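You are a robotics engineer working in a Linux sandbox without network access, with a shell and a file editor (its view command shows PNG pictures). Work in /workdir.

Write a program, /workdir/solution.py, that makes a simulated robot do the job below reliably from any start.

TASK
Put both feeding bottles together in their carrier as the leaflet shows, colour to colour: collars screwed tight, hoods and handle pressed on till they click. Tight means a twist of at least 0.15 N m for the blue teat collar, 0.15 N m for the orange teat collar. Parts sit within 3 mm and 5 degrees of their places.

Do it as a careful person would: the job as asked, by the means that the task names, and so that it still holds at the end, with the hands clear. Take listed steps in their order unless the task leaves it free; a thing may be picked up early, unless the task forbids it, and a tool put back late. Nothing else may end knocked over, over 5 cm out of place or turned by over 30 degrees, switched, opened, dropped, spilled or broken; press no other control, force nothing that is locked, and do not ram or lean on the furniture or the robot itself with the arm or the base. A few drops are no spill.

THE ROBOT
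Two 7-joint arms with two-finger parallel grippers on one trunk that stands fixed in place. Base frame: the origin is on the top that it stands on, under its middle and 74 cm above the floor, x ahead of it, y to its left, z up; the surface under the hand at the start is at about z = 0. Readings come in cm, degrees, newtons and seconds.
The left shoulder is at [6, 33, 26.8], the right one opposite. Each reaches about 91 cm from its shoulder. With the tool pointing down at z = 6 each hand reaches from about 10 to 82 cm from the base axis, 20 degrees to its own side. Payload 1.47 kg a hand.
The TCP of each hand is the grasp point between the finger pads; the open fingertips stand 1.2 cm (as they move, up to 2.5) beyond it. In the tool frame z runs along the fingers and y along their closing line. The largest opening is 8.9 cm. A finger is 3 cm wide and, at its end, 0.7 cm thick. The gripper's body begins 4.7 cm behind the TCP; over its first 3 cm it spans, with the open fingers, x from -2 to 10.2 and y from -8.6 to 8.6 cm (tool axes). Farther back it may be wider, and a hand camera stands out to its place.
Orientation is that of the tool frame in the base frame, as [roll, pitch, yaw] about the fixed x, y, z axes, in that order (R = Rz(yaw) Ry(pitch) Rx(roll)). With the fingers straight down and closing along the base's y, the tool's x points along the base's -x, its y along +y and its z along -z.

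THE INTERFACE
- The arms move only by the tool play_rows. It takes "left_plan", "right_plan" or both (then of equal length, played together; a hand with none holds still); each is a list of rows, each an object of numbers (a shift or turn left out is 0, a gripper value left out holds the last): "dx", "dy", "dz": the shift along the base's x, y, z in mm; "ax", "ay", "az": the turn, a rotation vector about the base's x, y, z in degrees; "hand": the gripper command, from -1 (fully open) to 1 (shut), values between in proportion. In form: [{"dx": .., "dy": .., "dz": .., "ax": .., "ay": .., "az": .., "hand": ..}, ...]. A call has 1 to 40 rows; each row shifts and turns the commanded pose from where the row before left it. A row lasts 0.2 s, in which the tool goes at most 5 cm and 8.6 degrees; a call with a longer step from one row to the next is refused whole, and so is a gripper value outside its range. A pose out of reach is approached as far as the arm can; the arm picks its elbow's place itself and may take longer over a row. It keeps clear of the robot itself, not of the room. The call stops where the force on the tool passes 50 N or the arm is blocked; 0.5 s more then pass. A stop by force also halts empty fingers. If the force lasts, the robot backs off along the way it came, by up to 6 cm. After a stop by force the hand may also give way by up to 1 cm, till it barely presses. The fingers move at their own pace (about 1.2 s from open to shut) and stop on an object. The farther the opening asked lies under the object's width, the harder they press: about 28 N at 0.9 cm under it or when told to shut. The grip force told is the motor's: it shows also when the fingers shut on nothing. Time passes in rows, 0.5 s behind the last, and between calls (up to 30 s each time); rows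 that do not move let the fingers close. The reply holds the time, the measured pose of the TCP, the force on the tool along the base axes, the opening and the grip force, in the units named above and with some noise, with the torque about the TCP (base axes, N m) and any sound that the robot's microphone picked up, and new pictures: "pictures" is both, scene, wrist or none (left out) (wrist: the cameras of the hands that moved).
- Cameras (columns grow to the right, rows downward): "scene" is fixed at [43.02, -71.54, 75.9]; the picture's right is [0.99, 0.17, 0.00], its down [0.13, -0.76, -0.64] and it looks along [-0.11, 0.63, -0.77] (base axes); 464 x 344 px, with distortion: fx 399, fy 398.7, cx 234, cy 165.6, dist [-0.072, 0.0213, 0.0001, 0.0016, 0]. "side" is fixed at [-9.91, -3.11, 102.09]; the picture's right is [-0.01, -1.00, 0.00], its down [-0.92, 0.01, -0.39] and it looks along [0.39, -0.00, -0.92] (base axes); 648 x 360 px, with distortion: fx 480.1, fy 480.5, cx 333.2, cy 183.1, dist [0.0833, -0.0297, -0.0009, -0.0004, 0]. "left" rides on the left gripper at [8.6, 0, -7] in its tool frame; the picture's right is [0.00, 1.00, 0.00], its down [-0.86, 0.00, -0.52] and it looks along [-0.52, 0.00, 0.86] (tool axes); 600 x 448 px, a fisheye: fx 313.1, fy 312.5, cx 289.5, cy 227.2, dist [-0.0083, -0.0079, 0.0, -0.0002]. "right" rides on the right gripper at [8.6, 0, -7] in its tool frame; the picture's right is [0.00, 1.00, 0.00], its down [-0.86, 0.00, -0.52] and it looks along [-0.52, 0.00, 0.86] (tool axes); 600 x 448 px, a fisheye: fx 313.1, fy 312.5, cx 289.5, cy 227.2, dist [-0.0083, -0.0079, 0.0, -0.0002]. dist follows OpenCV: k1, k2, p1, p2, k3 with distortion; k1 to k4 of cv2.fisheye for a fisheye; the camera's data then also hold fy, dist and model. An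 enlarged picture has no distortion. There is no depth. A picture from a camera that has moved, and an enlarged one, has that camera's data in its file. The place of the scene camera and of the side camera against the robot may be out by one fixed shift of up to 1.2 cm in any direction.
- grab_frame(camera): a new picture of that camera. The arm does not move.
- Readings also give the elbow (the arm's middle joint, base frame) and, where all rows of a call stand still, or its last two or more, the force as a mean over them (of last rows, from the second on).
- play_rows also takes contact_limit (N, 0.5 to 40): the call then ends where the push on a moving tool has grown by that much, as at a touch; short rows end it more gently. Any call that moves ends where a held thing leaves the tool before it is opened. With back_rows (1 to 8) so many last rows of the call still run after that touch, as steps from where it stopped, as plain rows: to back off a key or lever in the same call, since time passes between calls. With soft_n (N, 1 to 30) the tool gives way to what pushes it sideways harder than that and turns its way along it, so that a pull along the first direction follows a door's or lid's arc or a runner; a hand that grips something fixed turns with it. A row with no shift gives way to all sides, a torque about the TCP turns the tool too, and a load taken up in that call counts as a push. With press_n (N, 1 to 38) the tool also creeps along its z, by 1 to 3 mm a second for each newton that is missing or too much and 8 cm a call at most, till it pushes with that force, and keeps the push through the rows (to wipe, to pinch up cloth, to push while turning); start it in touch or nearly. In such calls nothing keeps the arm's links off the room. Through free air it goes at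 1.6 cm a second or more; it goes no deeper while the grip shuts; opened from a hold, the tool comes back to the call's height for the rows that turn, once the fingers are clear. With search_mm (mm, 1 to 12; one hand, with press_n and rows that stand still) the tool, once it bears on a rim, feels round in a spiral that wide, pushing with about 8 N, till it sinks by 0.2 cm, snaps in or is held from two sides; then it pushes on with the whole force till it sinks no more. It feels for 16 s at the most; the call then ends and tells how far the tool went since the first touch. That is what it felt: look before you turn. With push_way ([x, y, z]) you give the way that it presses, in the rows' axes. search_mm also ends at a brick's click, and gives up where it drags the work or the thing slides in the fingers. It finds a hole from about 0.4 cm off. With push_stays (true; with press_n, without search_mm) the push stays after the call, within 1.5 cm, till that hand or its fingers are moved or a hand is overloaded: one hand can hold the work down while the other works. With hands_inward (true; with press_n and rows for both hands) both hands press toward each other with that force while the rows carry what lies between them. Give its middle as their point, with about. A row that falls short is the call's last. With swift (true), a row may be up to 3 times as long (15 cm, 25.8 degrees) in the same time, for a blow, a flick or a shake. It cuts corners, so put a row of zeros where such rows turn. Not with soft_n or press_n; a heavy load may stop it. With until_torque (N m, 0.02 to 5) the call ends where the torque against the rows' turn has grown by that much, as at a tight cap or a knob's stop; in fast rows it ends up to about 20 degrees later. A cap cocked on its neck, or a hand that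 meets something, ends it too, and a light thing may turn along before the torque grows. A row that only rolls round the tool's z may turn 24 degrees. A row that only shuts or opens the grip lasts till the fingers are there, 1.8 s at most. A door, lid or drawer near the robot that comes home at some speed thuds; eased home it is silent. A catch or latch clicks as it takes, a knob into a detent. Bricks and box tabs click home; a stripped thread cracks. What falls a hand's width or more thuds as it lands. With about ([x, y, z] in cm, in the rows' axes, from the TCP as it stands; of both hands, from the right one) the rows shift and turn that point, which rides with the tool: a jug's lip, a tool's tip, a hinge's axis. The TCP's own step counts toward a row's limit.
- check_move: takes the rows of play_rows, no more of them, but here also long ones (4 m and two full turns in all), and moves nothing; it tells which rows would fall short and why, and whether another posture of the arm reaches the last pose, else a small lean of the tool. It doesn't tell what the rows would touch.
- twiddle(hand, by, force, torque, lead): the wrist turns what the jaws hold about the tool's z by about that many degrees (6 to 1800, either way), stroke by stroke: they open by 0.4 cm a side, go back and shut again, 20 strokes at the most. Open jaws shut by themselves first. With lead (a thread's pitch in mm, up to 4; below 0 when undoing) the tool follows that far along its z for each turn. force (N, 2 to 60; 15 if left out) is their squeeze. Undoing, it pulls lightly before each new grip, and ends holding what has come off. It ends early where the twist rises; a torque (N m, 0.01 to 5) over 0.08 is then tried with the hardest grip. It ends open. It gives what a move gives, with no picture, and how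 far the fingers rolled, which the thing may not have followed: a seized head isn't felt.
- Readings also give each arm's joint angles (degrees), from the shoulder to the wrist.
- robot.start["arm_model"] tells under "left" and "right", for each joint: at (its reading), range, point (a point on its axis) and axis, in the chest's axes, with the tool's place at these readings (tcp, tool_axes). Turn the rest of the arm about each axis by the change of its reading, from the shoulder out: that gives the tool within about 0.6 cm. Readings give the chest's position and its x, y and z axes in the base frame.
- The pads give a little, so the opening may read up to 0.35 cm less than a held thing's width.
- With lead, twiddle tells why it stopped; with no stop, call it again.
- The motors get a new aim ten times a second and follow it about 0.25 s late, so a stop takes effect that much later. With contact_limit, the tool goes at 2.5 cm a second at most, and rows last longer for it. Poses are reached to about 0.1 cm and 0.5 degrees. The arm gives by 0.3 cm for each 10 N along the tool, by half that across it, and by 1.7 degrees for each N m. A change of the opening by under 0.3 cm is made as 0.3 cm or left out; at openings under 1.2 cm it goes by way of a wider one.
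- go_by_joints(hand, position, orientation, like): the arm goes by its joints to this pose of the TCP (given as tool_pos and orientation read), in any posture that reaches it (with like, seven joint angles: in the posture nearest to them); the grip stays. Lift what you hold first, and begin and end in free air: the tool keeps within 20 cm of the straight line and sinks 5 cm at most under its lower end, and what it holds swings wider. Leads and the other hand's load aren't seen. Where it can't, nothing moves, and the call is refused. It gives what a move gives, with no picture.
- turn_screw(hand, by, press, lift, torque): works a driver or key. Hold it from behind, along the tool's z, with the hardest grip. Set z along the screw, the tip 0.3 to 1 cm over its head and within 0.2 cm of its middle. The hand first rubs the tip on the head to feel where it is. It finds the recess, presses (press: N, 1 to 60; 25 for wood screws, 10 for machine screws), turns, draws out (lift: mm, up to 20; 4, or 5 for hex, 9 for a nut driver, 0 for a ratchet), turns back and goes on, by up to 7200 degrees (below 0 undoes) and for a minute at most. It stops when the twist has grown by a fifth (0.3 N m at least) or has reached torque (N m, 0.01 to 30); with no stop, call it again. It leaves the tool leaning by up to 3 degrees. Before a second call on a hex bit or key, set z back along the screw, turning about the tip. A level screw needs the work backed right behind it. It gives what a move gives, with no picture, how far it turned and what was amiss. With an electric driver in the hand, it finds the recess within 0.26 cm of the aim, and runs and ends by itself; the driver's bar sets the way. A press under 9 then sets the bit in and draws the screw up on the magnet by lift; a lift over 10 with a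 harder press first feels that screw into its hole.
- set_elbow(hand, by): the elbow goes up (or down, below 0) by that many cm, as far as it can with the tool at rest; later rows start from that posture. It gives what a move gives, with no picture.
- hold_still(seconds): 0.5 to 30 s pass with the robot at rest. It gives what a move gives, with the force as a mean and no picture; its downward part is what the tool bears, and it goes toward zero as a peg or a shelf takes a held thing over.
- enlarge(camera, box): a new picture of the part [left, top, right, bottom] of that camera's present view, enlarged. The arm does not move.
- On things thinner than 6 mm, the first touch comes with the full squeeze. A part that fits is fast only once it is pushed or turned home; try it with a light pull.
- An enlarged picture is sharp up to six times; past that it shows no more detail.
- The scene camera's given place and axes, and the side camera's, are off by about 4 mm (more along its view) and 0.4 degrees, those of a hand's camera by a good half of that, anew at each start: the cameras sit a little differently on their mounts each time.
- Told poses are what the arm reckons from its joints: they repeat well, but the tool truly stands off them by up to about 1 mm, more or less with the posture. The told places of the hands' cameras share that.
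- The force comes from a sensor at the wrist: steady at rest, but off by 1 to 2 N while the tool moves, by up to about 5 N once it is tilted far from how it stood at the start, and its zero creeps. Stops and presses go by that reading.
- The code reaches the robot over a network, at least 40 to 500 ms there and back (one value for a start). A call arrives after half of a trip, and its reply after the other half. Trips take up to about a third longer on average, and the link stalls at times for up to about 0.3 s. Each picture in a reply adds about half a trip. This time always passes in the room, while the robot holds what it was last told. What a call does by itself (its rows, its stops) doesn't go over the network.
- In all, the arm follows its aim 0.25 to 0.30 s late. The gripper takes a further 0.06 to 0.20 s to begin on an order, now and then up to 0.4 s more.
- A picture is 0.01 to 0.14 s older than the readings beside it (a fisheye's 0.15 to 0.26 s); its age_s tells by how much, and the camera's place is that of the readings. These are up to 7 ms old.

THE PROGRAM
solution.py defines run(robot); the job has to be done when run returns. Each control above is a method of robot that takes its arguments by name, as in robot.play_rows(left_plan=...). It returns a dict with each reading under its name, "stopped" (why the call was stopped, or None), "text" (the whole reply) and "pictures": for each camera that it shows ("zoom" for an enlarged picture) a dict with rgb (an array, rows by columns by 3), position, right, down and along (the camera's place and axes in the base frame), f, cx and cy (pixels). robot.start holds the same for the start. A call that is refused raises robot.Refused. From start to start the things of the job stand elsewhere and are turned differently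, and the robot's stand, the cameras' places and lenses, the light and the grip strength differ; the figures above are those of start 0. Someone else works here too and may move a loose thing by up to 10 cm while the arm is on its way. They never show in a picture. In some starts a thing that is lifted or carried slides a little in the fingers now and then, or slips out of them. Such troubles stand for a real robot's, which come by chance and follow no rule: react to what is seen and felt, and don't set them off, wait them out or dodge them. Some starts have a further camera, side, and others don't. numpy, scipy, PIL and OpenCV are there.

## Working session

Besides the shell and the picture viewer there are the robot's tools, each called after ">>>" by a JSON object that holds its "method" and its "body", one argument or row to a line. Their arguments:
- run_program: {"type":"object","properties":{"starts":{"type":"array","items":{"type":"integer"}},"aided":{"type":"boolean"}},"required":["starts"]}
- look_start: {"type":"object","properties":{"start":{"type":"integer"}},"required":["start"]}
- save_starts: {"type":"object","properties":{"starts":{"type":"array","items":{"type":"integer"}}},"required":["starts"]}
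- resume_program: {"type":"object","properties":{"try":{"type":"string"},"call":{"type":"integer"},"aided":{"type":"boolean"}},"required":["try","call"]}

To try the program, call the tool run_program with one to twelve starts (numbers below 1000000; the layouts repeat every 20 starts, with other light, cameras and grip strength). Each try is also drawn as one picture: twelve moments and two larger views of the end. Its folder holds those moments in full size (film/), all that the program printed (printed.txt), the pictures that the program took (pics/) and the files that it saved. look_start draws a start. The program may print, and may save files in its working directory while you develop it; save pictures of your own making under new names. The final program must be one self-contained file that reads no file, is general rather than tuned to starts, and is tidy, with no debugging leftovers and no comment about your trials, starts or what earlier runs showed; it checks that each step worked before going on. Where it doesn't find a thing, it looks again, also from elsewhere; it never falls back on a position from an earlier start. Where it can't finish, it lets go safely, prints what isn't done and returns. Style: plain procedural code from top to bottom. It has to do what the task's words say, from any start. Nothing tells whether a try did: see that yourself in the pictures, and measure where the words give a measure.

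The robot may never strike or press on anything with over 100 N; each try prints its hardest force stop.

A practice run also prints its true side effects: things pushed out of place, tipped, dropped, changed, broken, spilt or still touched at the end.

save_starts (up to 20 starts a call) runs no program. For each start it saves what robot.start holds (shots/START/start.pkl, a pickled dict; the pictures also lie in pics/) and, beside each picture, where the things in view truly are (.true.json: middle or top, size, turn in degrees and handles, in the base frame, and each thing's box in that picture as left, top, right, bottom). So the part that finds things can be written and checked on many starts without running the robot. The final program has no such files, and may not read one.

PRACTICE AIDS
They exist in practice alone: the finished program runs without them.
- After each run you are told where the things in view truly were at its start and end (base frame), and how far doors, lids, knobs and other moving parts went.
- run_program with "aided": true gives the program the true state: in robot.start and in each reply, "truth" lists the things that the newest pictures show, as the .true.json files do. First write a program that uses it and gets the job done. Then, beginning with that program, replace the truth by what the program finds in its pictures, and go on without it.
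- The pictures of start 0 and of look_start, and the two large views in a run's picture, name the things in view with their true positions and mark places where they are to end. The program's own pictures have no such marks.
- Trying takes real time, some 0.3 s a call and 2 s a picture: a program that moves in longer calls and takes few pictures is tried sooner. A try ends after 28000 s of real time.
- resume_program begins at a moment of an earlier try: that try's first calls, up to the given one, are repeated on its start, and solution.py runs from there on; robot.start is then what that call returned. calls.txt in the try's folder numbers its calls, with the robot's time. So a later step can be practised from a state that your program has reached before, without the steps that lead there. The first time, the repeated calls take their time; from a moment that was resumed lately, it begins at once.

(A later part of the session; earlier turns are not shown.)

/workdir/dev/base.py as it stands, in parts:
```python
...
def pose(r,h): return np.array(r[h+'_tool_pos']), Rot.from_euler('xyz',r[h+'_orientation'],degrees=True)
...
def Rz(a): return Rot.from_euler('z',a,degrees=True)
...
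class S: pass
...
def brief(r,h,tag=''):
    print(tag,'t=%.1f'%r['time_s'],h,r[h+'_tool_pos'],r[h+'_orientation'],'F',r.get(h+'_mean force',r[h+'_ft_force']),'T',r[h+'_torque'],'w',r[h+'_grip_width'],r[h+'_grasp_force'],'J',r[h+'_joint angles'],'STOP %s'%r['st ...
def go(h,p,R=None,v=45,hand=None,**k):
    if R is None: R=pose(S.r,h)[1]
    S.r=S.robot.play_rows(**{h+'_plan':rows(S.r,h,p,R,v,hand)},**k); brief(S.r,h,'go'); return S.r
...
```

View /workdir/tmp/m.png

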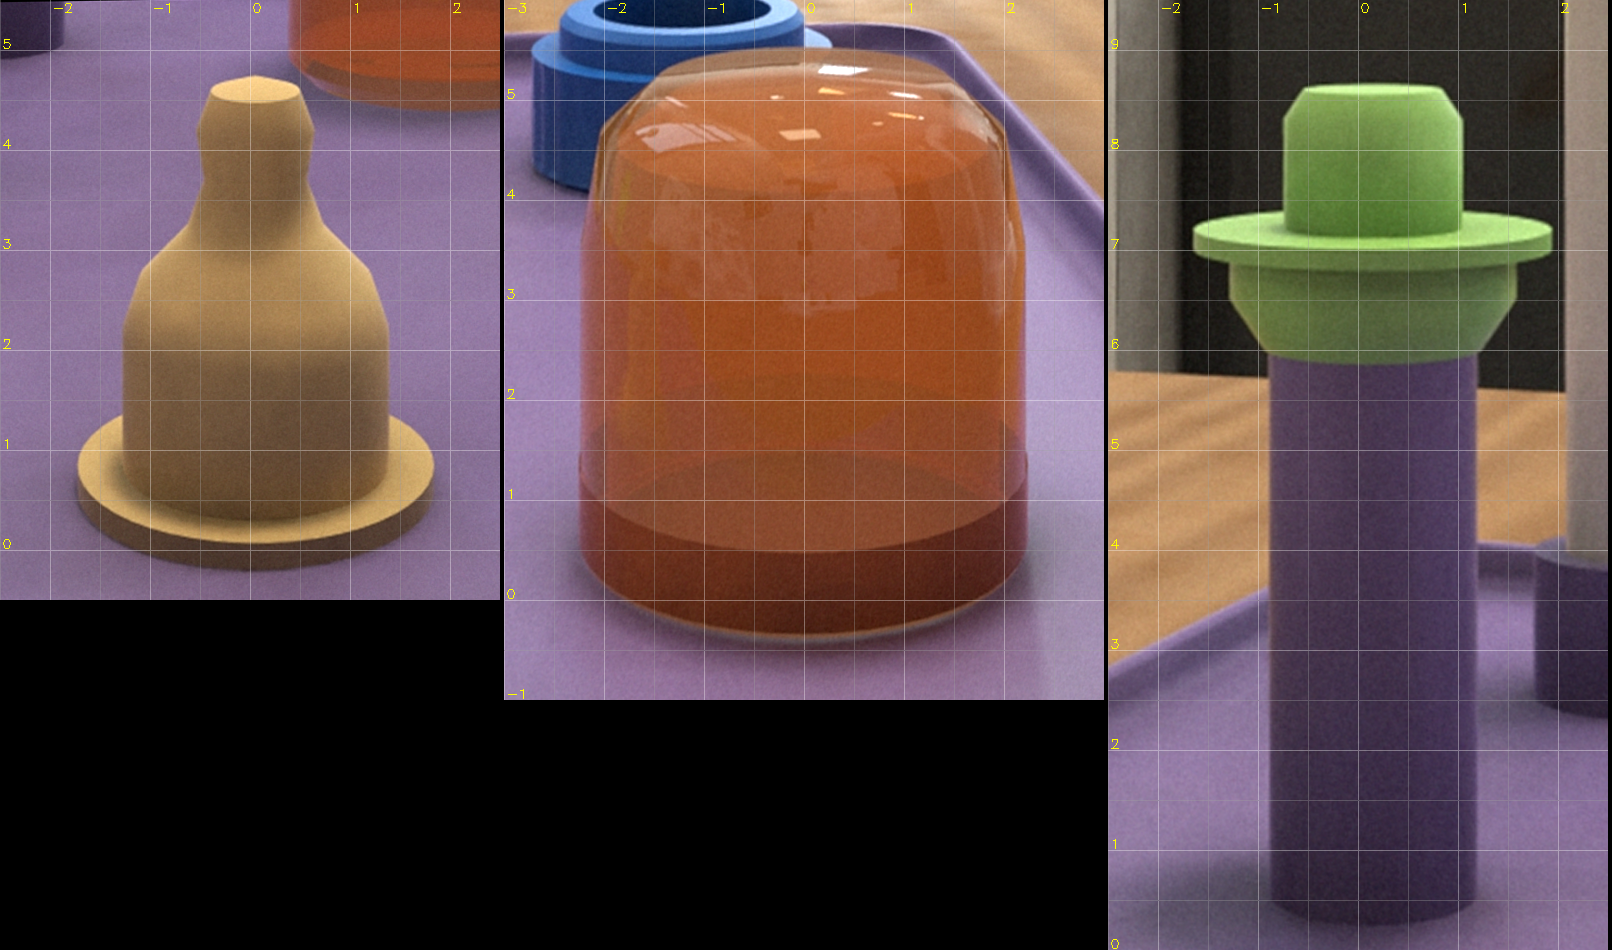

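View /workdir/tmp/m2.png

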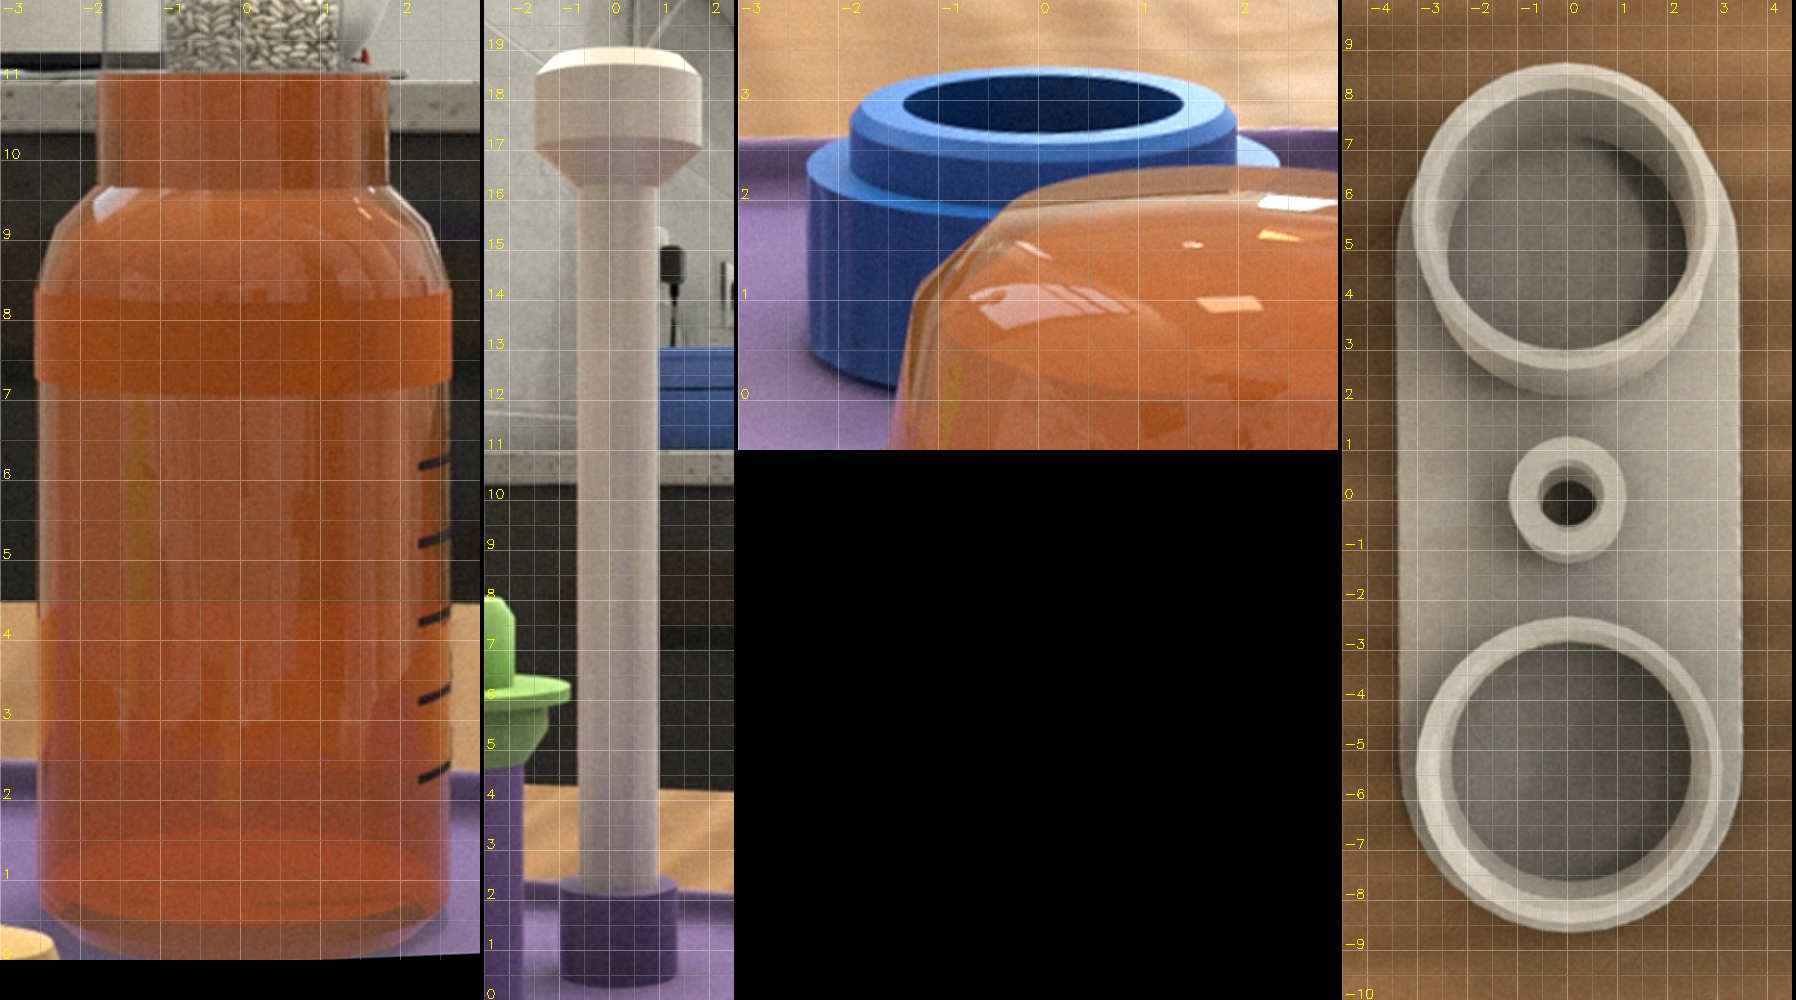

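```bash
cd /workdir; cat >> dev/base.py <<'E'
def tip(w):
    s=(w-1.787)/11; return 1.2+5.5*np.sqrt(1-s*s)-4.204
def hv(w): return float(np.clip(1-2*w/8.88,-1,1))
def play(h,rows_,tag='play',**k):
    S.r=S.robot.play_rows(**{h+'_plan':rows_},**k); brief(S.r,h,tag); return S.r
def grip(h,w): return play(h,[{'hand':hv(w)},{},{}],'grip')
def truth(show=None):
    T={}
    for c in ('scene','side'):
        r=S.robot.grab_frame(camera=c)
        t=r['truth']; t=t['things'] if isinstance(t,dict) else t
        for x in t: T[(x['name'],tuple(x['centre']))]=x
    if show:
        for x in T.values():
            if any(s in x['name'] for s in show): print('   TRUE',{k:v for k,v in x.items() if k not in('box','size')})
    return list(T.values())
def lines(r): print('   |',' | '.join(l for l in r['text'].split('\n') if not l.startswith(('left_','right_','chest','time_s','left joints','right joints'))))
E
cat > dev/t2.py <<'E'
def pick(h,xy,ztip,w,yaw,zc,sq=0.9):
    R=Rz(yaw)*D; z=ztip+tip(w)
    p=pose(S.r,h)[0]
    go(h,[*xy,max(p[2],26)],R,hand=hv(min(w+2.5,8.8)))
    go(h,[*xy,z+4],R); go(h,[*xy,z],R,v=15); go(h,[*xy,z],R)
    grip(h,w-sq)
    go(h,[*xy,z+2],R,v=10); go(h,[*xy,zc],R)
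    return z
def put(h,xy,z,yaw,w,zc,over=3,rel=True,lim=4):
    R=Rz(yaw)*D
    go(h,[*xy,zc],R); go(h,[*xy,z+over],R); go(h,[*xy,z+over],R,pictures='wrist')
    go(h,[*xy,z-0.5],R,v=4,contact_limit=lim); lines(S.r); print('   expected z',z)
    if rel:
        grip(h,w+2); go(h,[*xy,26],R)
def run(robot):
    S.robot=robot; S.r=robot.start
    print(str(robot.start['truth'])[:1500])
    c=np.array([27.1,-0.2]); a=np.array([np.cos(np.radians(-7)),np.sin(np.radians(-7))])*5.55
    B,O=c+a,c-a
    z=pick('left',[34.4,38.5],6.0,5.2,20,22); put('left',B,z+0.1,40,5.2,22); truth(['bottle']); go('left',[35,30,28])
    z=pick('right',[31.3,-44.6],6.0,5.2,-5,22); put('right',O,z+0.1,-40,5.2,22); truth(['bottle'])
    z=pick('right',[40,-37.3],7.3,1.8,-80,22); put('right',O,z+4.2,-40,1.8,22,over=7); truth(['vent']); go('right',[33,-28,28])
    z=pick('left',[38.5,31.6],7.3,1.8,20,22); put('left',B,z+4.2,40,1.8,22,over=7); truth(['vent'])
    z=pick('left',[34.4,21.1],0.9,2.64,20,19,0.5); put('left',B,z+10.9,40,2.64,19); truth(['teat']); go('left',[35,30,28])
    z=pick('right',[32.7,-28.6],0.9,2.64,-20,19,0.5); put('right',O,z+10.9,-40,2.64,19); truth(['teat'])
    z=pick('right',[23.5,-42.9],0.8,4.75,-20,20); put('right',B,z+9.6,0,4.75,20,over=6,rel=False); truth(['collar'])
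E
cat dev/base.py dev/t2.py > solution.py
```

```text
(no output)
```

>>> {"method": "run_program", "body": {
  "starts": [0],
  "aided": true
}}

```text
start 0: the program ran to its end; ended at 197 s after 106 calls; force stops 0; side effects: feed blue collar is still touched; picture: runs/005_start0/film.png
truly, at the start (base frame, cm): bottle carrier middle [27.1, -0.2, 1.7], turned -7.0 degrees; blue feeding bottle middle [34.4, 38.5, 5.7], turned -66.0 degrees; vent tube middle [38.5, 31.6, 4.6], turned 114.0 degrees; teat middle [34.4, 21.1, 2.5], turned 114.0 degrees; orange feeding bottle middle [31.3, -44.6, 5.7], turned -95.0 degrees; vent tube middle [40.0, -37.3, 4.6], turned 85.0 degrees; teat middle [32.7, -28.6, 2.5], turned 85.0 degrees; blue teat collar middle [23.5, -42.9, 1.6], turned 85.0 degrees; blue bottle hood middle [21.1, 31.6, 2.7], turned 114.0 degrees; orange teat collar middle [26.7, 18.7, 1.6], turned 114.0 degrees; orange bottle hood middle [24.7, -28.9, 2.7], turned 85.0 degrees; carrier handle middle [39.3, -45.8, 9.7], turned 85.0 degrees; bottle leaflet middle [60.8, -11.7, 13.3], turned -89.0 degrees; green drying tray middle [31.2, 28.4, 3.0], turned -66.0 degrees; purple drying tray middle [32.0, -36.6, 3.0], turned -95.0 degrees
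truly, at the end (base frame, cm): bottle carrier middle [27.1, -0.2, 1.7], turned -7.0 degrees; blue feeding bottle middle [32.6, -1.0, 5.8], turned -46.0 degrees; vent tube middle [32.6, -0.9, 8.8], turned 134.0 degrees; teat middle [32.6, -0.9, 13.4], turned 135.0 degrees; orange feeding bottle middle [21.6, 0.5, 5.8], turned -130.0 degrees; vent tube middle [21.6, 0.5, 8.8], turned 125.0 degrees; teat middle [21.6, 0.5, 13.4], turned 66.0 degrees; blue teat collar middle [32.6, -0.8, 12.2], turned 101.0 degrees; blue bottle hood middle [21.1, 31.6, 2.7], turned 114.0 degrees; orange teat collar middle [26.7, 18.8, 1.6], turned 114.0 degrees; orange bottle hood middle [24.7, -28.9, 2.7], turned 85.0 degrees; carrier handle middle [39.3, -45.8, 9.7], turned 85.0 degrees; green drying tray middle [31.2, 28.4, 3.0], turned -66.0 degrees; bottle leaflet middle [60.8, -11.7, 13.3], turned -89.0 degrees; purple drying tray middle [32.0, -36.6, 3.0], turned -95.0 degrees
114.0, 'tilt': 0, 'foot_top_z': [0.4, 2.8]}
go t=174.4 right [23.5, -42.83, 26.04] [-179.9, -0.1, 160.2] F [-0.2, -0.85, -0.12] T [0.03, 0.0, 0.01] w 7.27 0.0 J [50.5, -89.3, -35.8, 149.1, -39.8, 114.0, -128.9]  
go t=176.6 right [23.47, -42.84, 7.14] [-179.9, 0.2, 160.1] F [0.47, -0.6, -0.97] T [0.04, 0.01, 0.0] w 7.27 0.1 J [27.4, -96.4, -73.8, 174.0, -74.8, 97.9, -138.6]  
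go t=178.5 right [23.57, -42.97, 3.08] [-179.9, 0.0, 160.1] F [0.2, -0.21, -0.14] T [0.03, -0.02, 0.01] w 7.27 0.1 J [25.2, -93.6, -87.5, 175.2, -87.8, 93.8, -139.7]  
go t=179.9 right [23.49, -42.9, 3.09] [-179.9, 0.0, 160.1] F [-0.05, -0.25, -0.12] T [0.06, -0.04, 0.0] w 7.27 0.0 J [24.8, -93.6, -87.4, 175.5, -87.8, 93.8, -139.9]  
grip t=181.9 right [23.49, -42.9, 3.09] [-179.9, 0.0, 159.6] F [-0.07, -0.23, -0.02] T [0.08, -0.01, 0.01] w 4.73 24.3 J [24.8, -93.5, -87.4, 175.5, -87.8, 93.8, -139.4]  
go t=183.8 right [23.47, -42.85, 5.05] [-179.9, 0.0, 160.1] F [0.02, -0.12, -0.31] T [0.05, -0.01, 0.0] w 4.73 24.6 J [25.8, -94.6, -80.7, 174.9, -81.1, 95.5, -139.3]  
go t=185.8 right [23.48, -42.95, 20.09] [179.7, 0.0, 160.0] F [-0.24, 0.08, 0.22] T [0.04, 0.01, 0.0] w 4.73 25.2 J [40.9, -92.0, -43.5, 159.0, -45.8, 106.8, -134.0]  
go t=189.0 right [32.62, -0.81, 19.99] [-179.9, 0.1, -179.7] F [0.19, 0.77, 0.03] T [0.04, -0.03, 0.01] w 4.68 23.7 J [107.2, -13.8, -53.9, 130.2, -13.3, 58.7, -119.3]  
go t=190.4 right [32.61, -0.9, 18.64] [179.8, 0.0, 179.8] F [0.03, 0.11, -0.3] T [0.02, 0.03, 0.01] w 4.68 24.1 J [107.1, -12.8, -54.6, 131.9, -12.4, 56.0, -119.7]  
go t=191.8 right [32.61, -0.88, 18.73] [-179.7, 0.1, 179.8] F [-0.03, -0.16, -0.25] T [0.05, -0.05, 0.0] w 4.68 23.6 J [109.2, -13.0, -56.4, 131.4, -13.3, 56.8, -118.9]  
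go t=195.8 right [32.64, -0.85, 13.64] [179.8, 0.0, 179.9] F [0.0, -0.4, 0.4] T [0.03, -0.01, 0.0] w 4.68 23.5 J [110.5, -5.0, -59.9, 136.0, -5.9, 46.5, -125.1] STOP stopped in row 15 (right hand): the force on the tool changed by as much as was asked; the commanded pose now lies on the row's line, as far along as the tool got 
   | stopped in row 15 (right hand): the force on the tool changed by as much as was asked; the commanded pose now lies on the row's line, as far along as the tool got
   expected z 12.69271197536736
   TRUE {'name': 'blue teat collar', 'centre': [32.6, -0.8, 12.2], 'yaw': 101.0, 'tilt': 0, 'foot_top_z': [10.9, 13.4]}
   TRUE {'name': 'orange teat collar', 'centre': [26.7, 18.8, 1.6], 'yaw': 114.0, 'tilt': 0, 'foot_top_z': [0.4, 2.8]}
```

```bash
cd /workdir; cut -c1-330 runs/005_start0/printed.txt | grep -v "^go.*F \[.*\] T .* J [^S]*$" | cut -c1-260; sed -n 2,14p runs/005_start0/printed.txt | cut -c1-200; tail -5 runs/005_start0/calls.txt
```

```text
[{'name': 'bottle carrier', 'centre': [27.1, -0.2, 1.7], 'size': [18.8, 7.6, 3.4], 'yaw': -7.0, 'tilt': 0, 'foot_top_z': [0.0, 3.4]}, {'name': 'blue feeding bottle', 'centre': [34.4, 38.5, 5.7], 'size': [5.2, 5.2, 10.6], 'yaw': -66.0, 'tilt': 0, 'foot_top_z': 
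grip t=9.4 left [34.42, 38.53, 8.19] [179.8, -0.2, -160.3] F [0.12, -0.23, -0.21] T [0.04, 0.03, 0.0] w 5.21 22.3 J [23.1, -23.7, -38.2, 163.0, -23.7, 38.7, -154.1]  
go t=22.1 left [32.55, -0.92, 8.3] [-179.9, 0.1, -139.9] F [-0.1, 0.2, 1.0] T [0.02, -0.01, 0.0] w 5.21 22.6 J [41.2, 6.3, 10.8, 136.2, -2.1, 37.5, -86.3] STOP stopped in row 10 (left hand): the force on the tool changed by as much as was asked; the commanded 
   | stopped in row 10 (left hand): the force on the tool changed by as much as was asked; the commanded pose now lies on the row's line, as far along as the tool got
   expected z 8.32456172862098
grip t=24.1 left [32.56, -0.93, 8.29] [-179.9, 0.1, -139.9] F [-0.2, -0.04, 0.44] T [0.0, -0.03, 0.0] w 7.2 0.2 J [41.2, 6.3, 10.8, 136.1, -2.1, 37.5, -86.3]  
   TRUE {'name': 'bottle carrier', 'centre': [27.1, -0.2, 1.7], 'yaw': -7.0, 'tilt': 0, 'foot_top_z': [0.0, 3.4]}
   TRUE {'name': 'blue feeding bottle', 'centre': [32.6, -1.0, 5.8], 'yaw': -46.0, 'tilt': 0, 'foot_top_z': [0.5, 11.1]}
   TRUE {'name': 'orange feeding bottle', 'centre': [31.3, -44.6, 5.7], 'yaw': -95.0, 'tilt': 0, 'foot_top_z': [0.4, 11.0]}
   TRUE {'name': 'blue bottle hood', 'centre': [21.1, 31.6, 2.7], 'yaw': 114.0, 'tilt': 0, 'foot_top_z': [0.4, 5.1]}
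   TRUE {'name': 'orange bottle hood', 'centre': [24.7, -28.9, 2.7], 'yaw': 85.0, 'tilt': 0, 'foot_top_z': [0.4, 5.1]}
   TRUE {'name': 'bottle leaflet', 'centre': [60.8, -11.7, 13.3], 'yaw': -89.0, 'tilt': 0, 'foot_top_z': [0.0, 26.5]}
grip t=39.7 right [31.31, -44.65, 8.21] [179.8, 0.0, 174.9] F [0.14, -0.09, 0.07] T [0.04, 0.0, 0.0] w 5.21 23.1 J [44.0, -65.8, -73.9, 159.8, -66.4, 72.5, -151.3]  
go t=53.0 right [21.57, 0.47, 8.37] [180.0, 0.0, 140.0] F [0.0, -0.3, 0.8] T [-0.01, 0.02, 0.01] w 5.21 22.6 J [67.2, -4.2, -2.2, 148.6, -0.2, 35.6, -74.8] STOP stopped in row 10 (right hand): the force on the tool changed by as much as was asked; the commande
   | stopped in row 10 (right hand): the force on the tool changed by as much as was asked; the commanded pose now lies on the row's line, as far along as the tool got
   expected z 8.32456172862098
grip t=55.0 right [21.58, 0.48, 8.37] [-179.9, 0.0, 140.0] F [0.19, -0.17, 0.16] T [0.0, 0.04, 0.01] w 7.2 0.0 J [67.2, -4.1, -2.2, 148.6, -0.2, 35.6, -74.8]  
   TRUE {'name': 'bottle carrier', 'centre': [27.1, -0.2, 1.7], 'yaw': -7.0, 'tilt': 0, 'foot_top_z': [0.0, 3.4]}
   TRUE {'name': 'blue feeding bottle', 'centre': [32.6, -1.0, 5.8], 'yaw': -46.0, 'tilt': 0, 'foot_top_z': [0.5, 11.1]}
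   TRUE {'name': 'orange feeding bottle', 'centre': [21.5, 0.5, 5.8], 'yaw': -130.0, 'tilt': 0, 'foot_top_z': [0.5, 11.1]}
   TRUE {'name': 'blue bottle hood', 'centre': [21.1, 31.6, 2.7], 'yaw': 114.0, 'tilt': 0, 'foot_top_z': [0.4, 5.1]}
   TRUE {'name': 'orange bottle hood', 'centre': [24.7, -28.9, 2.7], 'yaw': 85.0, 'tilt': 0, 'foot_top_z': [0.4, 5.1]}
   TRUE {'name': 'bottle leaflet', 'centre': [60.8, -11.7, 13.3], 'yaw': -89.0, 'tilt': 0, 'foot_top_z': [0.0, 26.5]}
grip t=68.4 right [39.96, -37.27, 9.82] [-180.0, 0.3, 100.0] F [0.12, -0.08, 0.04] T [0.03, -0.02, 0.0] w 1.75 23.7 J [41.5, -17.4, -50.3, 152.5, -21.1, 40.6, -91.2]  
go t=82.8 right [21.72, 0.46, 14.05] [-180.0, 0.1, 140.1] F [-0.1, -0.2, 1.1] T [0.07, 0.0, 0.0] w 1.75 23.9 J [67.3, -11.9, -2.4, 145.1, -0.8, 46.8, -74.6] STOP stopped in row 20 (right hand): the force on the tool changed by as much as was asked; the command
   | stopped in row 20 (right hand): the force on the tool changed by as much as was asked; the commanded pose now lies on the row's line, as far along as the tool got
   expected z 13.995996159089568
grip t=84.7 right [21.72, 0.46, 14.05] [-180.0, 0.1, 140.1] F [0.05, -0.23, 0.24] T [0.05, 0.02, 0.0] w 3.77 0.0 J [67.3, -11.8, -2.4, 145.1, -0.8, 46.8, -74.6]  
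   TRUE {'name': 'vent tube', 'centre': [38.5, 31.6, 4.6], 'yaw': 114.0, 'tilt': 0, 'foot_top_z': [0.7, 8.5]}
   TRUE {'name': 'vent tube', 'centre': [21.7, 0.5, 8.8], 'yaw': 125.0, 'tilt': 0, 'foot_top_z': [4.9, 12.7]}
grip t=99.2 left [38.5, 31.53, 9.84] [179.9, 0.0, -159.9] F [-0.31, -0.14, 0.2] T [0.02, -0.04, 0.0] w 1.8 23.6 J [31.6, -17.0, -30.5, 156.0, -13.6, 39.6, -147.1]  
go t=113.3 left [32.66, -0.95, 14.04] [179.8, 0.1, -140.0] F [-0.6, -0.1, 0.9] T [0.01, -0.09, 0.01] w 1.8 23.6 J [44.7, -0.2, 7.2, 132.6, -0.1, 47.8, -88.0] STOP stopped in row 20 (left hand): the force on the tool changed by as much as was asked; the command
   | stopped in row 20 (left hand): the force on the tool changed by as much as was asked; the commanded pose now lies on the row's line, as far along as the tool got
   expected z 13.995996159089568
grip t=115.1 left [32.66, -0.95, 14.04] [179.8, 0.1, -140.0] F [-0.55, -0.19, 0.06] T [0.02, -0.08, 0.0] w 3.77 0.1 J [44.7, -0.2, 7.2, 132.6, -0.1, 47.8, -88.0]  
   TRUE {'name': 'vent tube', 'centre': [32.7, -0.9, 8.8], 'yaw': 134.0, 'tilt': 0, 'foot_top_z': [4.9, 12.7]}
   TRUE {'name': 'vent tube', 'centre': [21.7, 0.5, 8.8], 'yaw': 125.0, 'tilt': 0, 'foot_top_z': [4.9, 12.7]}
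grip t=127.5 left [34.36, 21.1, 3.31] [179.9, -0.2, -160.0] F [-0.28, -0.22, 0.01] T [0.03, -0.03, 0.01] w 2.45 7.2 J [38.7, -5.3, -16.8, 161.8, -3.7, 23.5, -134.7]  
go t=138.7 left [32.58, -0.78, 15.17] [-180.0, 0.1, -139.7] F [-0.3, -0.3, -0.3] T [0.05, -0.04, 0.0] w 2.64 10.6 J [44.9, -1.8, 6.9, 132.3, 0.1, 49.5, -88.0] STOP stopped in row 7 (left hand): the force on the tool changed by as much as was asked; the command
   | stopped in row 7 (left hand): the force on the tool changed by as much as was asked; the commanded pose now lies on the row's line, as far along as the tool got
   expected z 14.279438496965204
grip t=140.6 left [32.57, -0.85, 15.22] [-180.0, 0.1, -139.8] F [-0.28, -0.6, 0.12] T [0.08, -0.04, 0.0] w 4.61 0.1 J [45.0, -1.7, 6.9, 132.2, 0.1, 49.5, -88.0]  
   TRUE {'name': 'teat', 'centre': [32.6, -0.9, 13.4], 'yaw': 135.0, 'tilt': 0, 'foot_top_z': [11.3, 15.4]}
   TRUE {'name': 'teat', 'centre': [32.7, -28.6, 2.5], 'yaw': 85.0, 'tilt': 0, 'foot_top_z': [0.4, 4.5]}
   TRUE {'name': 'blue teat collar', 'centre': [23.4, -42.9, 1.6], 'yaw': 85.0, 'tilt': 0, 'foot_top_z': [0.4, 2.8]}
   TRUE {'name': 'orange teat collar', 'centre': [26.7, 18.8, 1.6], 'yaw': 114.0, 'tilt': 0, 'foot_top_z': [0.4, 2.8]}
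grip t=155.1 right [32.68, -28.66, 3.43] [-179.9, 0.0, 159.9] F [-0.03, -0.28, 0.09] T [0.05, -0.02, 0.0] w 2.4 5.4 J [59.4, -20.2, -60.0, 167.1, -38.5, 28.9, -124.1]  
go t=166.5 right [21.64, 0.48, 15.4] [179.8, 0.3, 140.1] F [0.0, -0.1, -0.2] T [0.02, 0.0, 0.0] w 2.4 5.0 J [73.5, -13.6, -8.2, 144.1, -3.0, 49.3, -72.7] STOP stopped in row 7 (right hand): the force on the tool changed by as much as was asked; the commanded p
   | stopped in row 7 (right hand): the force on the tool changed by as much as was asked; the commanded pose now lies on the row's line, as far along as the tool got
   expected z 14.279438496965204
grip t=168.6 right [21.55, 0.47, 15.42] [179.8, 0.3, 140.1] F [0.13, -0.1, -0.04] T [0.03, -0.01, 0.0] w 4.68 0.1 J [73.5, -13.7, -8.2, 144.2, -3.0, 49.3, -72.6]  
   TRUE {'name': 'teat', 'centre': [32.6, -0.9, 13.4], 'yaw': 135.0, 'tilt': 0, 'foot_top_z': [11.3, 15.4]}
   TRUE {'name': 'teat', 'centre': [21.6, 0.5, 13.4], 'yaw': 66.0, 'tilt': 0, 'foot_top_z': [11.3, 15.4]}
   TRUE {'name': 'blue teat collar', 'centre': [23.4, -42.9, 1.6], 'yaw': 85.0, 'tilt': 0, 'foot_top_z': [0.4, 2.8]}
   TRUE {'name': 'orange teat collar', 'centre': [26.7, 18.8, 1.6], 'yaw': 114.0, 'tilt': 0, 'foot_top_z': [0.4, 2.8]}
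grip t=181.9 right [23.49, -42.9, 3.09] [-179.9, 0.0, 159.6] F [-0.07, -0.23, -0.02] T [0.08, -0.01, 0.01] w 4.73 24.3 J [24.8, -93.5, -87.4, 175.5, -87.8, 93.8, -139.4]  
go t=195.8 right [32.64, -0.85, 13.64] [179.8, 0.0, 179.9] F [0.0, -0.4, 0.4] T [0.03, -0.01, 0.0] w 4.68 23.5 J [110.5, -5.0, -59.9, 136.0, -5.9, 46.5, -125.1] STOP stopped in row 15 (right hand): the force on the tool changed by as much as was asked; the com
   | stopped in row 15 (right hand): the force on the tool changed by as much as was asked; the commanded pose now lies on the row's line, as far along as the tool got
   expected z 12.69271197536736
   TRUE {'name': 'blue teat collar', 'centre': [32.6, -0.8, 12.2], 'yaw': 101.0, 'tilt': 0, 'foot_top_z': [10.9, 13.4]}
   TRUE {'name': 'orange teat collar', 'centre': [26.7, 18.8, 1.6], 'yaw': 114.0, 'tilt': 0, 'foot_top_z': [0.4, 2.8]}
go t=2.1 left [34.37, 38.47, 28.46] [-179.9, 0.1, -160.3] F [-0.63, 0.44, 0.13] T [0.02, -0.02, 0.0] w 7.68 0.1 J [22.3, -42.6, -24.5, 140.1, -16.5, 80.1, -153.8]  
go t=4.2 left [34.43, 38.54, 12.26] [-179.9, 0.1, -159.8] F [0.16, -0.23, -0.72] T [0.0, -0.06, 0.0] w 7.68 0.0 J [21.5, -31.8, -34.6, 160.4, -23.3, 48.9, -153.0]  
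go t=6.0 left [34.41, 38.53, 8.18] [179.8, -0.2, -159.8] F [0.29, -0.35, -0.21] T [0.07, 0.04, 0.0] w 7.68 0.1 J [23.0, -23.7, -38.1, 163.0, -23.6, 38.7, -153.6]  
go t=7.4 left [34.42, 38.53, 8.19] [179.9, -0.2, -159.8] F [0.19, -0.4, 0.06] T [0.07, 0.03, 0.0] w 7.68 0.1 J [23.0, -23.7, -38.1, 163.0, -23.6, 38.7, -153.6]  
grip t=9.4 left [34.42, 38.53, 8.19] [179.8, -0.2, -160.3] F [0.12, -0.23, -0.21] T [0.04, 0.03, 0.0] w 5.21 22.3 J [23.1, -23.7, -38.2, 163.0, -23.7, 38.7, -154.1]  
go t=11.2 left [34.37, 38.47, 10.27] [179.9, 0.3, -159.8] F [-0.5, -0.11, -0.36] T [0.01, -0.06, 0.0] w 5.21 22.3 J [21.8, -28.5, -36.0, 162.1, -24.0, 43.9, -152.8]  
go t=13.0 left [34.36, 38.51, 21.99] [-179.6, 0.1, -159.8] F [-0.78, -0.27, 0.04] T [0.04, -0.04, 0.0] w 5.21 22.5 J [21.8, -41.7, -28.2, 149.7, -19.3, 69.3, -152.8]  
go t=16.0 left [32.69, -0.99, 21.98] [179.9, -0.1, -140.3] F [0.18, -0.82, -0.38] T [0.01, 0.01, 0.0] w 5.21 22.4 J [41.5, -6.6, 10.0, 125.5, 1.4, 61.0, -89.6]  
go t=17.9 left [32.55, -0.78, 11.31] [-179.8, 0.1, -139.9] F [0.12, -0.57, -1.12] T [0.03, -0.05, 0.0] w 5.21 22.7 J [41.1, 2.2, 10.7, 135.1, -0.8, 42.5, -87.4]  
go t=19.3 left [32.68, -0.87, 11.31] [179.9, -0.3, -139.9] F [-0.35, -0.13, -0.32] T [0.0, -0.04, 0.01] w 5.21 22.0 J [41.0, 2.6, 10.7, 134.6, -0.2, 42.9, -88.1]  
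go t=22.1 left [32.55, -0.92, 8.3] [-179.9, 0.1, -139.9] F [-0.1, 0.2, 1.0] T [0.02, -0.01, 0.0] w 5.21 22.6 J [41.2, 6.3, 10.8, 136.2, -2.1, 37.5, -86.3] STOP stopped in row 10 (left hand): the force
   | stopped in row 10 (left hand): the force on the tool changed by as much as was asked; the commanded pose now lies on the row's line, as far along as the tool got
   expected z 8.32456172862098
102 190.4 s play_rows
103 191.8 s play_rows
104 195.8 s play_rows
105 196.1 s grab_frame
106 196.5 s grab_frame
```

View /workdir/runs/005_start0/film.png

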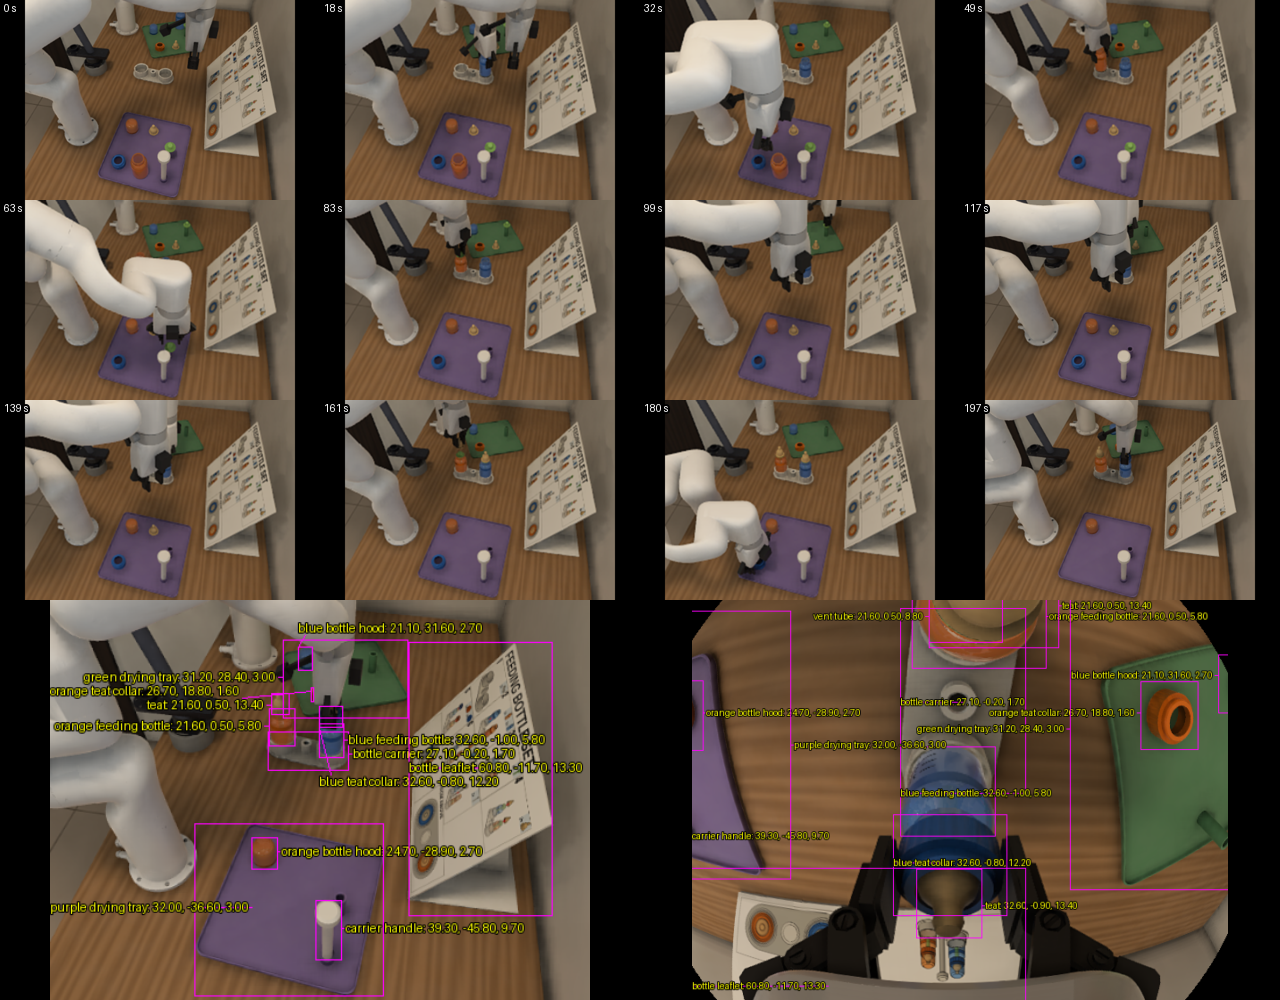

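```bash
cd /workdir; cat >> dev/base.py <<'E'
def tr(show):
    r=S.robot.grab_frame(camera='scene'); t=r['truth']
    print('   TRUE',[(x['name'][:13],x['centre'],x['yaw'],x['tilt'])+tuple((k,v) for k,v in x.items() if k not in('name','centre','size','yaw','tilt','foot_top_z','box')) for x in t if any(s in x['name'] for s in show)])
E
cat > dev/t3.py <<'E'
def run(robot):
    S.robot=robot; S.r=robot.start
    W=['blue f','blue t','le carrier']
    play('right',[{}]*5,press_n=6); lines(S.r); tr(W)
    for i in range(5):
        play('right',[{'az':-15}]*4+[{}]*2,press_n=6,until_torque=0.25); lines(S.r); tr(W)
        if S.r['stopped']: break
E
cat dev/base.py dev/t3.py > solution.py
```

```text
(no output)
```

>>> {"method": "resume_program", "body": {
  "try": "005_start0",
  "call": 106,
  "aided": true
}}

```text
start 0: the program ran to its end; ended at 211 s after 12 calls; force stops 0; side effects: feed blue collar is still touched; picture: runs/006_start0/film.png
truly, at the start (base frame, cm): bottle carrier middle [27.1, -0.2, 1.7], turned -7.0 degrees; blue feeding bottle middle [34.4, 38.5, 5.7], turned -66.0 degrees; vent tube middle [38.5, 31.6, 4.6], turned 114.0 degrees; teat middle [34.4, 21.1, 2.5], turned 114.0 degrees; orange feeding bottle middle [31.3, -44.6, 5.7], turned -95.0 degrees; vent tube middle [40.0, -37.3, 4.6], turned 85.0 degrees; teat middle [32.7, -28.6, 2.5], turned 85.0 degrees; blue teat collar middle [23.5, -42.9, 1.6], turned 85.0 degrees; blue bottle hood middle [21.1, 31.6, 2.7], turned 114.0 degrees; orange teat collar middle [26.7, 18.7, 1.6], turned 114.0 degrees; orange bottle hood middle [24.7, -28.9, 2.7], turned 85.0 degrees; carrier handle middle [39.3, -45.8, 9.7], turned 85.0 degrees; bottle leaflet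 middle [60.8, -11.7, 13.3], turned -89.0 degrees; green drying tray middle [31.2, 28.4, 3.0], turned -66.0 degrees; purple drying tray middle [32.0, -36.6, 3.0], turned -95.0 degrees
truly, at the end (base frame, cm): bottle carrier middle [27.0, -0.1, 1.7], turned -7.0 degrees; blue feeding bottle middle [32.6, -0.8, 5.8], turned -65.0 degrees; vent tube middle [32.7, -0.8, 8.8], turned 115.0 degrees; teat middle [32.7, -0.9, 13.4], turned 116.0 degrees; orange feeding bottle middle [21.5, 0.5, 5.8], turned -130.0 degrees; vent tube middle [21.5, 0.5, 8.8], turned 126.0 degrees; teat middle [21.5, 0.5, 13.4], turned 66.0 degrees; blue teat collar middle [32.6, -0.8, 11.4], turned 161.0 degrees; blue bottle hood middle [21.1, 31.6, 2.7], turned 114.0 degrees; orange teat collar middle [26.7, 18.8, 1.6], turned 114.0 degrees; orange bottle hood middle [24.7, -28.9, 2.7], turned 85.0 degrees; carrier handle middle [39.3, -45.8, 9.7], turned 85.0 degrees; green drying tray middle [31.2, 28.4, 3.0], turned -66.0 degrees; bottle leaflet middle [60.8, -11.7, 13.3], turned -89.0 degrees; purple drying tray middle [32.0, -36.6, 3.0], turned -95.0 degrees
play t=198.5 right [32.67, -0.82, 13.59] [179.9, 0.1, 179.8] F [-0.05, -1.49, 5.07] T [-0.13, -0.02, 0.0] w 4.68 23.8 J [110.6, -4.7, -59.9, 136.0, -5.7, 46.5, -125.2]  
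   | 
   TRUE [('bottle carrie', [27.1, -0.2, 1.7], -7.0, 0), ('blue feeding ', [32.6, -0.9, 5.8], -46.0, 0), ('blue teat col', [32.6, -0.8, 12.1], 101.0, 0)]
play t=200.9 right [32.69, -0.83, 13.17] [-179.8, -0.2, 120.1] F [-1.03, -1.06, 4.94] T [-0.07, 0.05, 0.01] w 4.68 24.0 J [103.8, -3.0, -53.4, 136.1, -2.9, 45.9, -67.6]  
   | 
   TRUE [('bottle carrie', [27.0, -0.2, 1.7], -7.0, 0), ('blue feeding ', [32.6, -0.8, 5.8], -62.0, 0), ('blue teat col', [32.6, -0.8, 11.7], 41.0, 0)]
play t=203.3 right [32.64, -0.79, 13.12] [180.0, -0.1, 59.9] F [-1.46, -1.41, 5.44] T [-0.1, 0.08, 0.02] w 4.68 24.2 J [97.8, -2.8, -47.2, 136.4, -2.8, 45.4, -7.4]  
   | 
   TRUE [('bottle carrie', [27.0, -0.1, 1.7], -7.0, 0), ('blue feeding ', [32.6, -0.8, 5.8], -63.0, 0), ('blue teat col', [32.6, -0.7, 11.6], -19.0, 0)]
play t=205.8 right [32.65, -0.79, 13.06] [-179.9, -0.3, -0.1] F [-0.98, -0.63, 5.73] T [-0.05, -0.02, 0.02] w 4.68 23.7 J [92.4, -2.5, -41.9, 136.5, -2.6, 45.1, 52.5]  
   | 
   TRUE [('bottle carrie', [27.0, -0.1, 1.7], -7.0, 0), ('blue feeding ', [32.6, -0.8, 5.8], -64.0, 0), ('blue teat col', [32.7, -0.8, 11.6], -79.0, 0)]
play t=208.3 right [32.69, -0.82, 13.0] [-180.0, 0.0, -59.9] F [-0.64, 0.03, 5.16] T [-0.03, 0.0, 0.01] w 4.68 23.9 J [87.7, -2.0, -37.3, 136.2, -1.7, 45.4, 111.6]  
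   | 
   TRUE [('bottle carrie', [27.0, -0.1, 1.7], -7.0, 0), ('blue feeding ', [32.7, -0.8, 5.8], -65.0, 0), ('blue teat col', [32.7, -0.8, 11.5], -139.0, 0)]
play t=210.8 right [32.66, -0.79, 12.95] [-180.0, -0.1, -120.1] F [-0.53, -0.37, 5.81] T [-0.02, 0.05, 0.0] w 4.68 23.7 J [83.6, -1.8, -33.2, 136.2, -1.4, 45.4, 171.6]  
   | 
   TRUE [('bottle carrie', [27.0, -0.1, 1.7], -7.0, 0), ('blue feeding ', [32.6, -0.8, 5.8], -65.0, 0), ('blue teat col', [32.6, -0.8, 11.4], 161.0, 0)]
```

```bash
cd /workdir; tail -2 runs/006_start0/calls.txt; cat > dev/t3.py <<'E'
def run(robot):
    S.robot=robot; S.r=robot.start
    W=['blue f','blue t','le carrier']
    for k in range(3):
        grip('right',6)
        play('right',[{'az':20}]*15+[{}]*2)
        play('right',[{'hand':1},{},{}])
        for i in range(5):
            play('right',[{'az':-10}]*6+[{}]*3,press_n=15,until_torque=0.2); tr(W)
            if S.r['stopped']: return
E
cat dev/base.py dev/t3.py > solution.py
```

```text
117 210.8 s play_rows
118 211.1 s grab_frame
```

>>> {"method": "resume_program", "body": {
  "try": "006_start0",
  "call": 118,
  "aided": true
}}

```text
start 0: the program ran to its end; ended at 296 s after 39 calls; force stops 0; side effects: feed blue is still touched; feed blue teat is still touched; picture: runs/007_start0/film.png
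truly, at the start (base frame, cm): bottle carrier middle [27.1, -0.2, 1.7], turned -7.0 degrees; blue feeding bottle middle [34.4, 38.5, 5.7], turned -66.0 degrees; vent tube middle [38.5, 31.6, 4.6], turned 114.0 degrees; teat middle [34.4, 21.1, 2.5], turned 114.0 degrees; orange feeding bottle middle [31.3, -44.6, 5.7], turned -95.0 degrees; vent tube middle [40.0, -37.3, 4.6], turned 85.0 degrees; teat middle [32.7, -28.6, 2.5], turned 85.0 degrees; blue teat collar middle [23.5, -42.9, 1.6], turned 85.0 degrees; blue bottle hood middle [21.1, 31.6, 2.7], turned 114.0 degrees; orange teat collar middle [26.7, 18.7, 1.6], turned 114.0 degrees; orange bottle hood middle [24.7, -28.9, 2.7], turned 85.0 degrees; carrier handle middle [39.3, -45.8, 9.7], turned 85.0 degrees; bottle leaflet middle [60.8, -11.7, 13.3], turned -89.0 degrees; green drying tray middle [31.2, 28.4, 3.0], turned -66.0 degrees; purple drying tray middle [32.0, -36.6, 3.0], turned -95.0 degrees
truly, at the end (base frame, cm): bottle carrier middle [27.3, 0.9, 1.7], turned -14.0 degrees; blue feeding bottle middle [32.9, -0.4, 5.8], turned -31.0 degrees; teat middle [33.0, -0.5, 13.3], turned 149.0 degrees; orange feeding bottle middle [22.0, 2.2, 5.8], turned -136.0 degrees; vent tube middle [21.9, 2.1, 8.8], turned 119.0 degrees; teat middle [21.9, 2.2, 13.4], turned 60.0 degrees; blue teat collar middle [32.9, -0.4, 11.1], turned -97.0 degrees; blue bottle hood middle [21.1, 31.6, 2.7], turned 114.0 degrees; orange teat collar middle [26.7, 18.8, 1.6], turned 114.0 degrees; orange bottle hood middle [24.7, -28.9, 2.7], turned 85.0 degrees; carrier handle middle [39.3, -45.8, 9.7], turned 85.0 degrees; green drying tray middle [31.2, 28.4, 3.0], turned -66.0 degrees; bottle leaflet middle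 [60.8, -11.7, 13.3], turned -89.0 degrees; purple drying tray middle [32.0, -36.6, 3.0], turned -95.0 degrees
 0), ('blue feeding ', [32.9, -0.5, 5.8], 46.0, 0), ('blue teat col', [32.9, -0.5, 11.1], -21.0, 0)]
play t=265.6 right [32.88, -0.56, 11.13] [-179.7, 0.5, -119.7] F [-0.06, -0.74, 14.59] T [0.01, 0.01, 0.01] w 4.73 27.8 J [53.4, 0.8, -3.0, 137.2, -0.2, 41.4, 170.3]  
   TRUE [('bottle carrie', [27.3, 0.5, 1.7], -11.0, 0), ('blue feeding ', [32.9, -0.5, 5.8], -14.0, 0), ('blue teat col', [32.9, -0.5, 11.1], -81.0, 0)]
grip t=268.3 right [32.94, -0.6, 11.13] [-179.7, 0.4, -119.8] F [-0.16, -0.25, -0.14] T [0.04, -0.02, 0.0] w 6.0 0.0 J [53.3, 0.8, -3.0, 137.1, -0.2, 41.6, 170.3]  
play t=272.6 right [32.62, -0.78, 10.4] [179.7, -0.1, -179.6] F [0.06, 0.54, 4.34] T [-0.01, -0.05, 0.01] w 6.0 0.2 J [43.3, 1.3, 7.0, 138.0, 0.1, 40.5, -130.1]  
play t=274.5 right [32.63, -0.79, 10.4] [-180.0, 0.1, -179.7] F [0.35, 0.1, 4.58] T [-0.11, -0.12, 0.0] w 5.21 27.4 J [43.4, 1.4, 7.1, 137.9, -0.3, 40.6, -129.7]  
play t=278.3 right [32.76, -0.57, 10.34] [180.0, -0.3, 120.7] F [-0.82, -0.03, 15.04] T [-0.18, 0.24, 0.02] w 5.21 27.3 J [43.7, 1.9, 6.7, 137.4, 0.1, 40.7, -70.3]  
   TRUE [('bottle carrie', [27.3, 0.5, 1.7], -11.0, 0), ('blue feeding ', [32.8, -0.7, 5.8], -151.0, 1), ('blue teat col', [32.8, -0.8, 11.1], 143.0, 1)]
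play t=282.6 right [32.81, -0.57, 10.35] [-179.9, -0.8, 60.7] F [0.48, 1.02, 14.47] T [0.05, 0.23, 0.01] w 5.21 27.5 J [44.2, 1.5, 6.2, 138.0, 0.1, 39.7, -10.4]  
   TRUE [('bottle carrie', [27.3, 0.5, 1.7], -11.0, 0), ('blue feeding ', [32.7, -0.7, 5.8], 149.0, 1), ('blue teat col', [32.6, -0.7, 11.1], 83.0, 1)]
play t=286.9 right [32.9, -0.61, 10.31] [-179.3, -0.5, 0.5] F [1.5, -0.99, 14.47] T [0.17, 0.06, 0.02] w 5.21 27.5 J [44.7, 1.6, 5.5, 138.1, -0.1, 39.5, 49.9]  
   TRUE [('bottle carrie', [27.3, 0.5, 1.7], -11.0, 0), ('blue feeding ', [32.7, -0.6, 5.8], 89.0, 1), ('blue teat col', [32.7, -0.5, 11.1], 23.0, 1)]
play t=291.5 right [32.88, -0.63, 10.29] [-179.3, -0.1, -59.3] F [0.23, -1.7, 15.05] T [0.07, -0.24, 0.01] w 5.21 27.5 J [45.5, 1.7, 4.9, 137.9, -0.7, 39.8, 110.3]  
   TRUE [('bottle carrie', [27.3, 0.6, 1.7], -12.0, 0), ('blue feeding ', [32.8, -0.5, 5.8], 29.0, 1), ('blue teat col', [32.8, -0.4, 11.1], -37.0, 1)]
play t=295.9 right [32.83, -0.61, 10.3] [-179.6, 0.1, -119.5] F [-0.51, -0.66, 14.78] T [-0.11, -0.25, 0.01] w 5.21 27.3 J [46.5, 1.9, 4.1, 137.5, -0.8, 40.5, 170.6]  
   TRUE [('bottle carrie', [27.3, 0.9, 1.7], -14.0, 0), ('blue feeding ', [32.9, -0.4, 5.8], -31.0, 1), ('blue teat col', [32.9, -0.4, 11.1], -97.0, 1)]
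```

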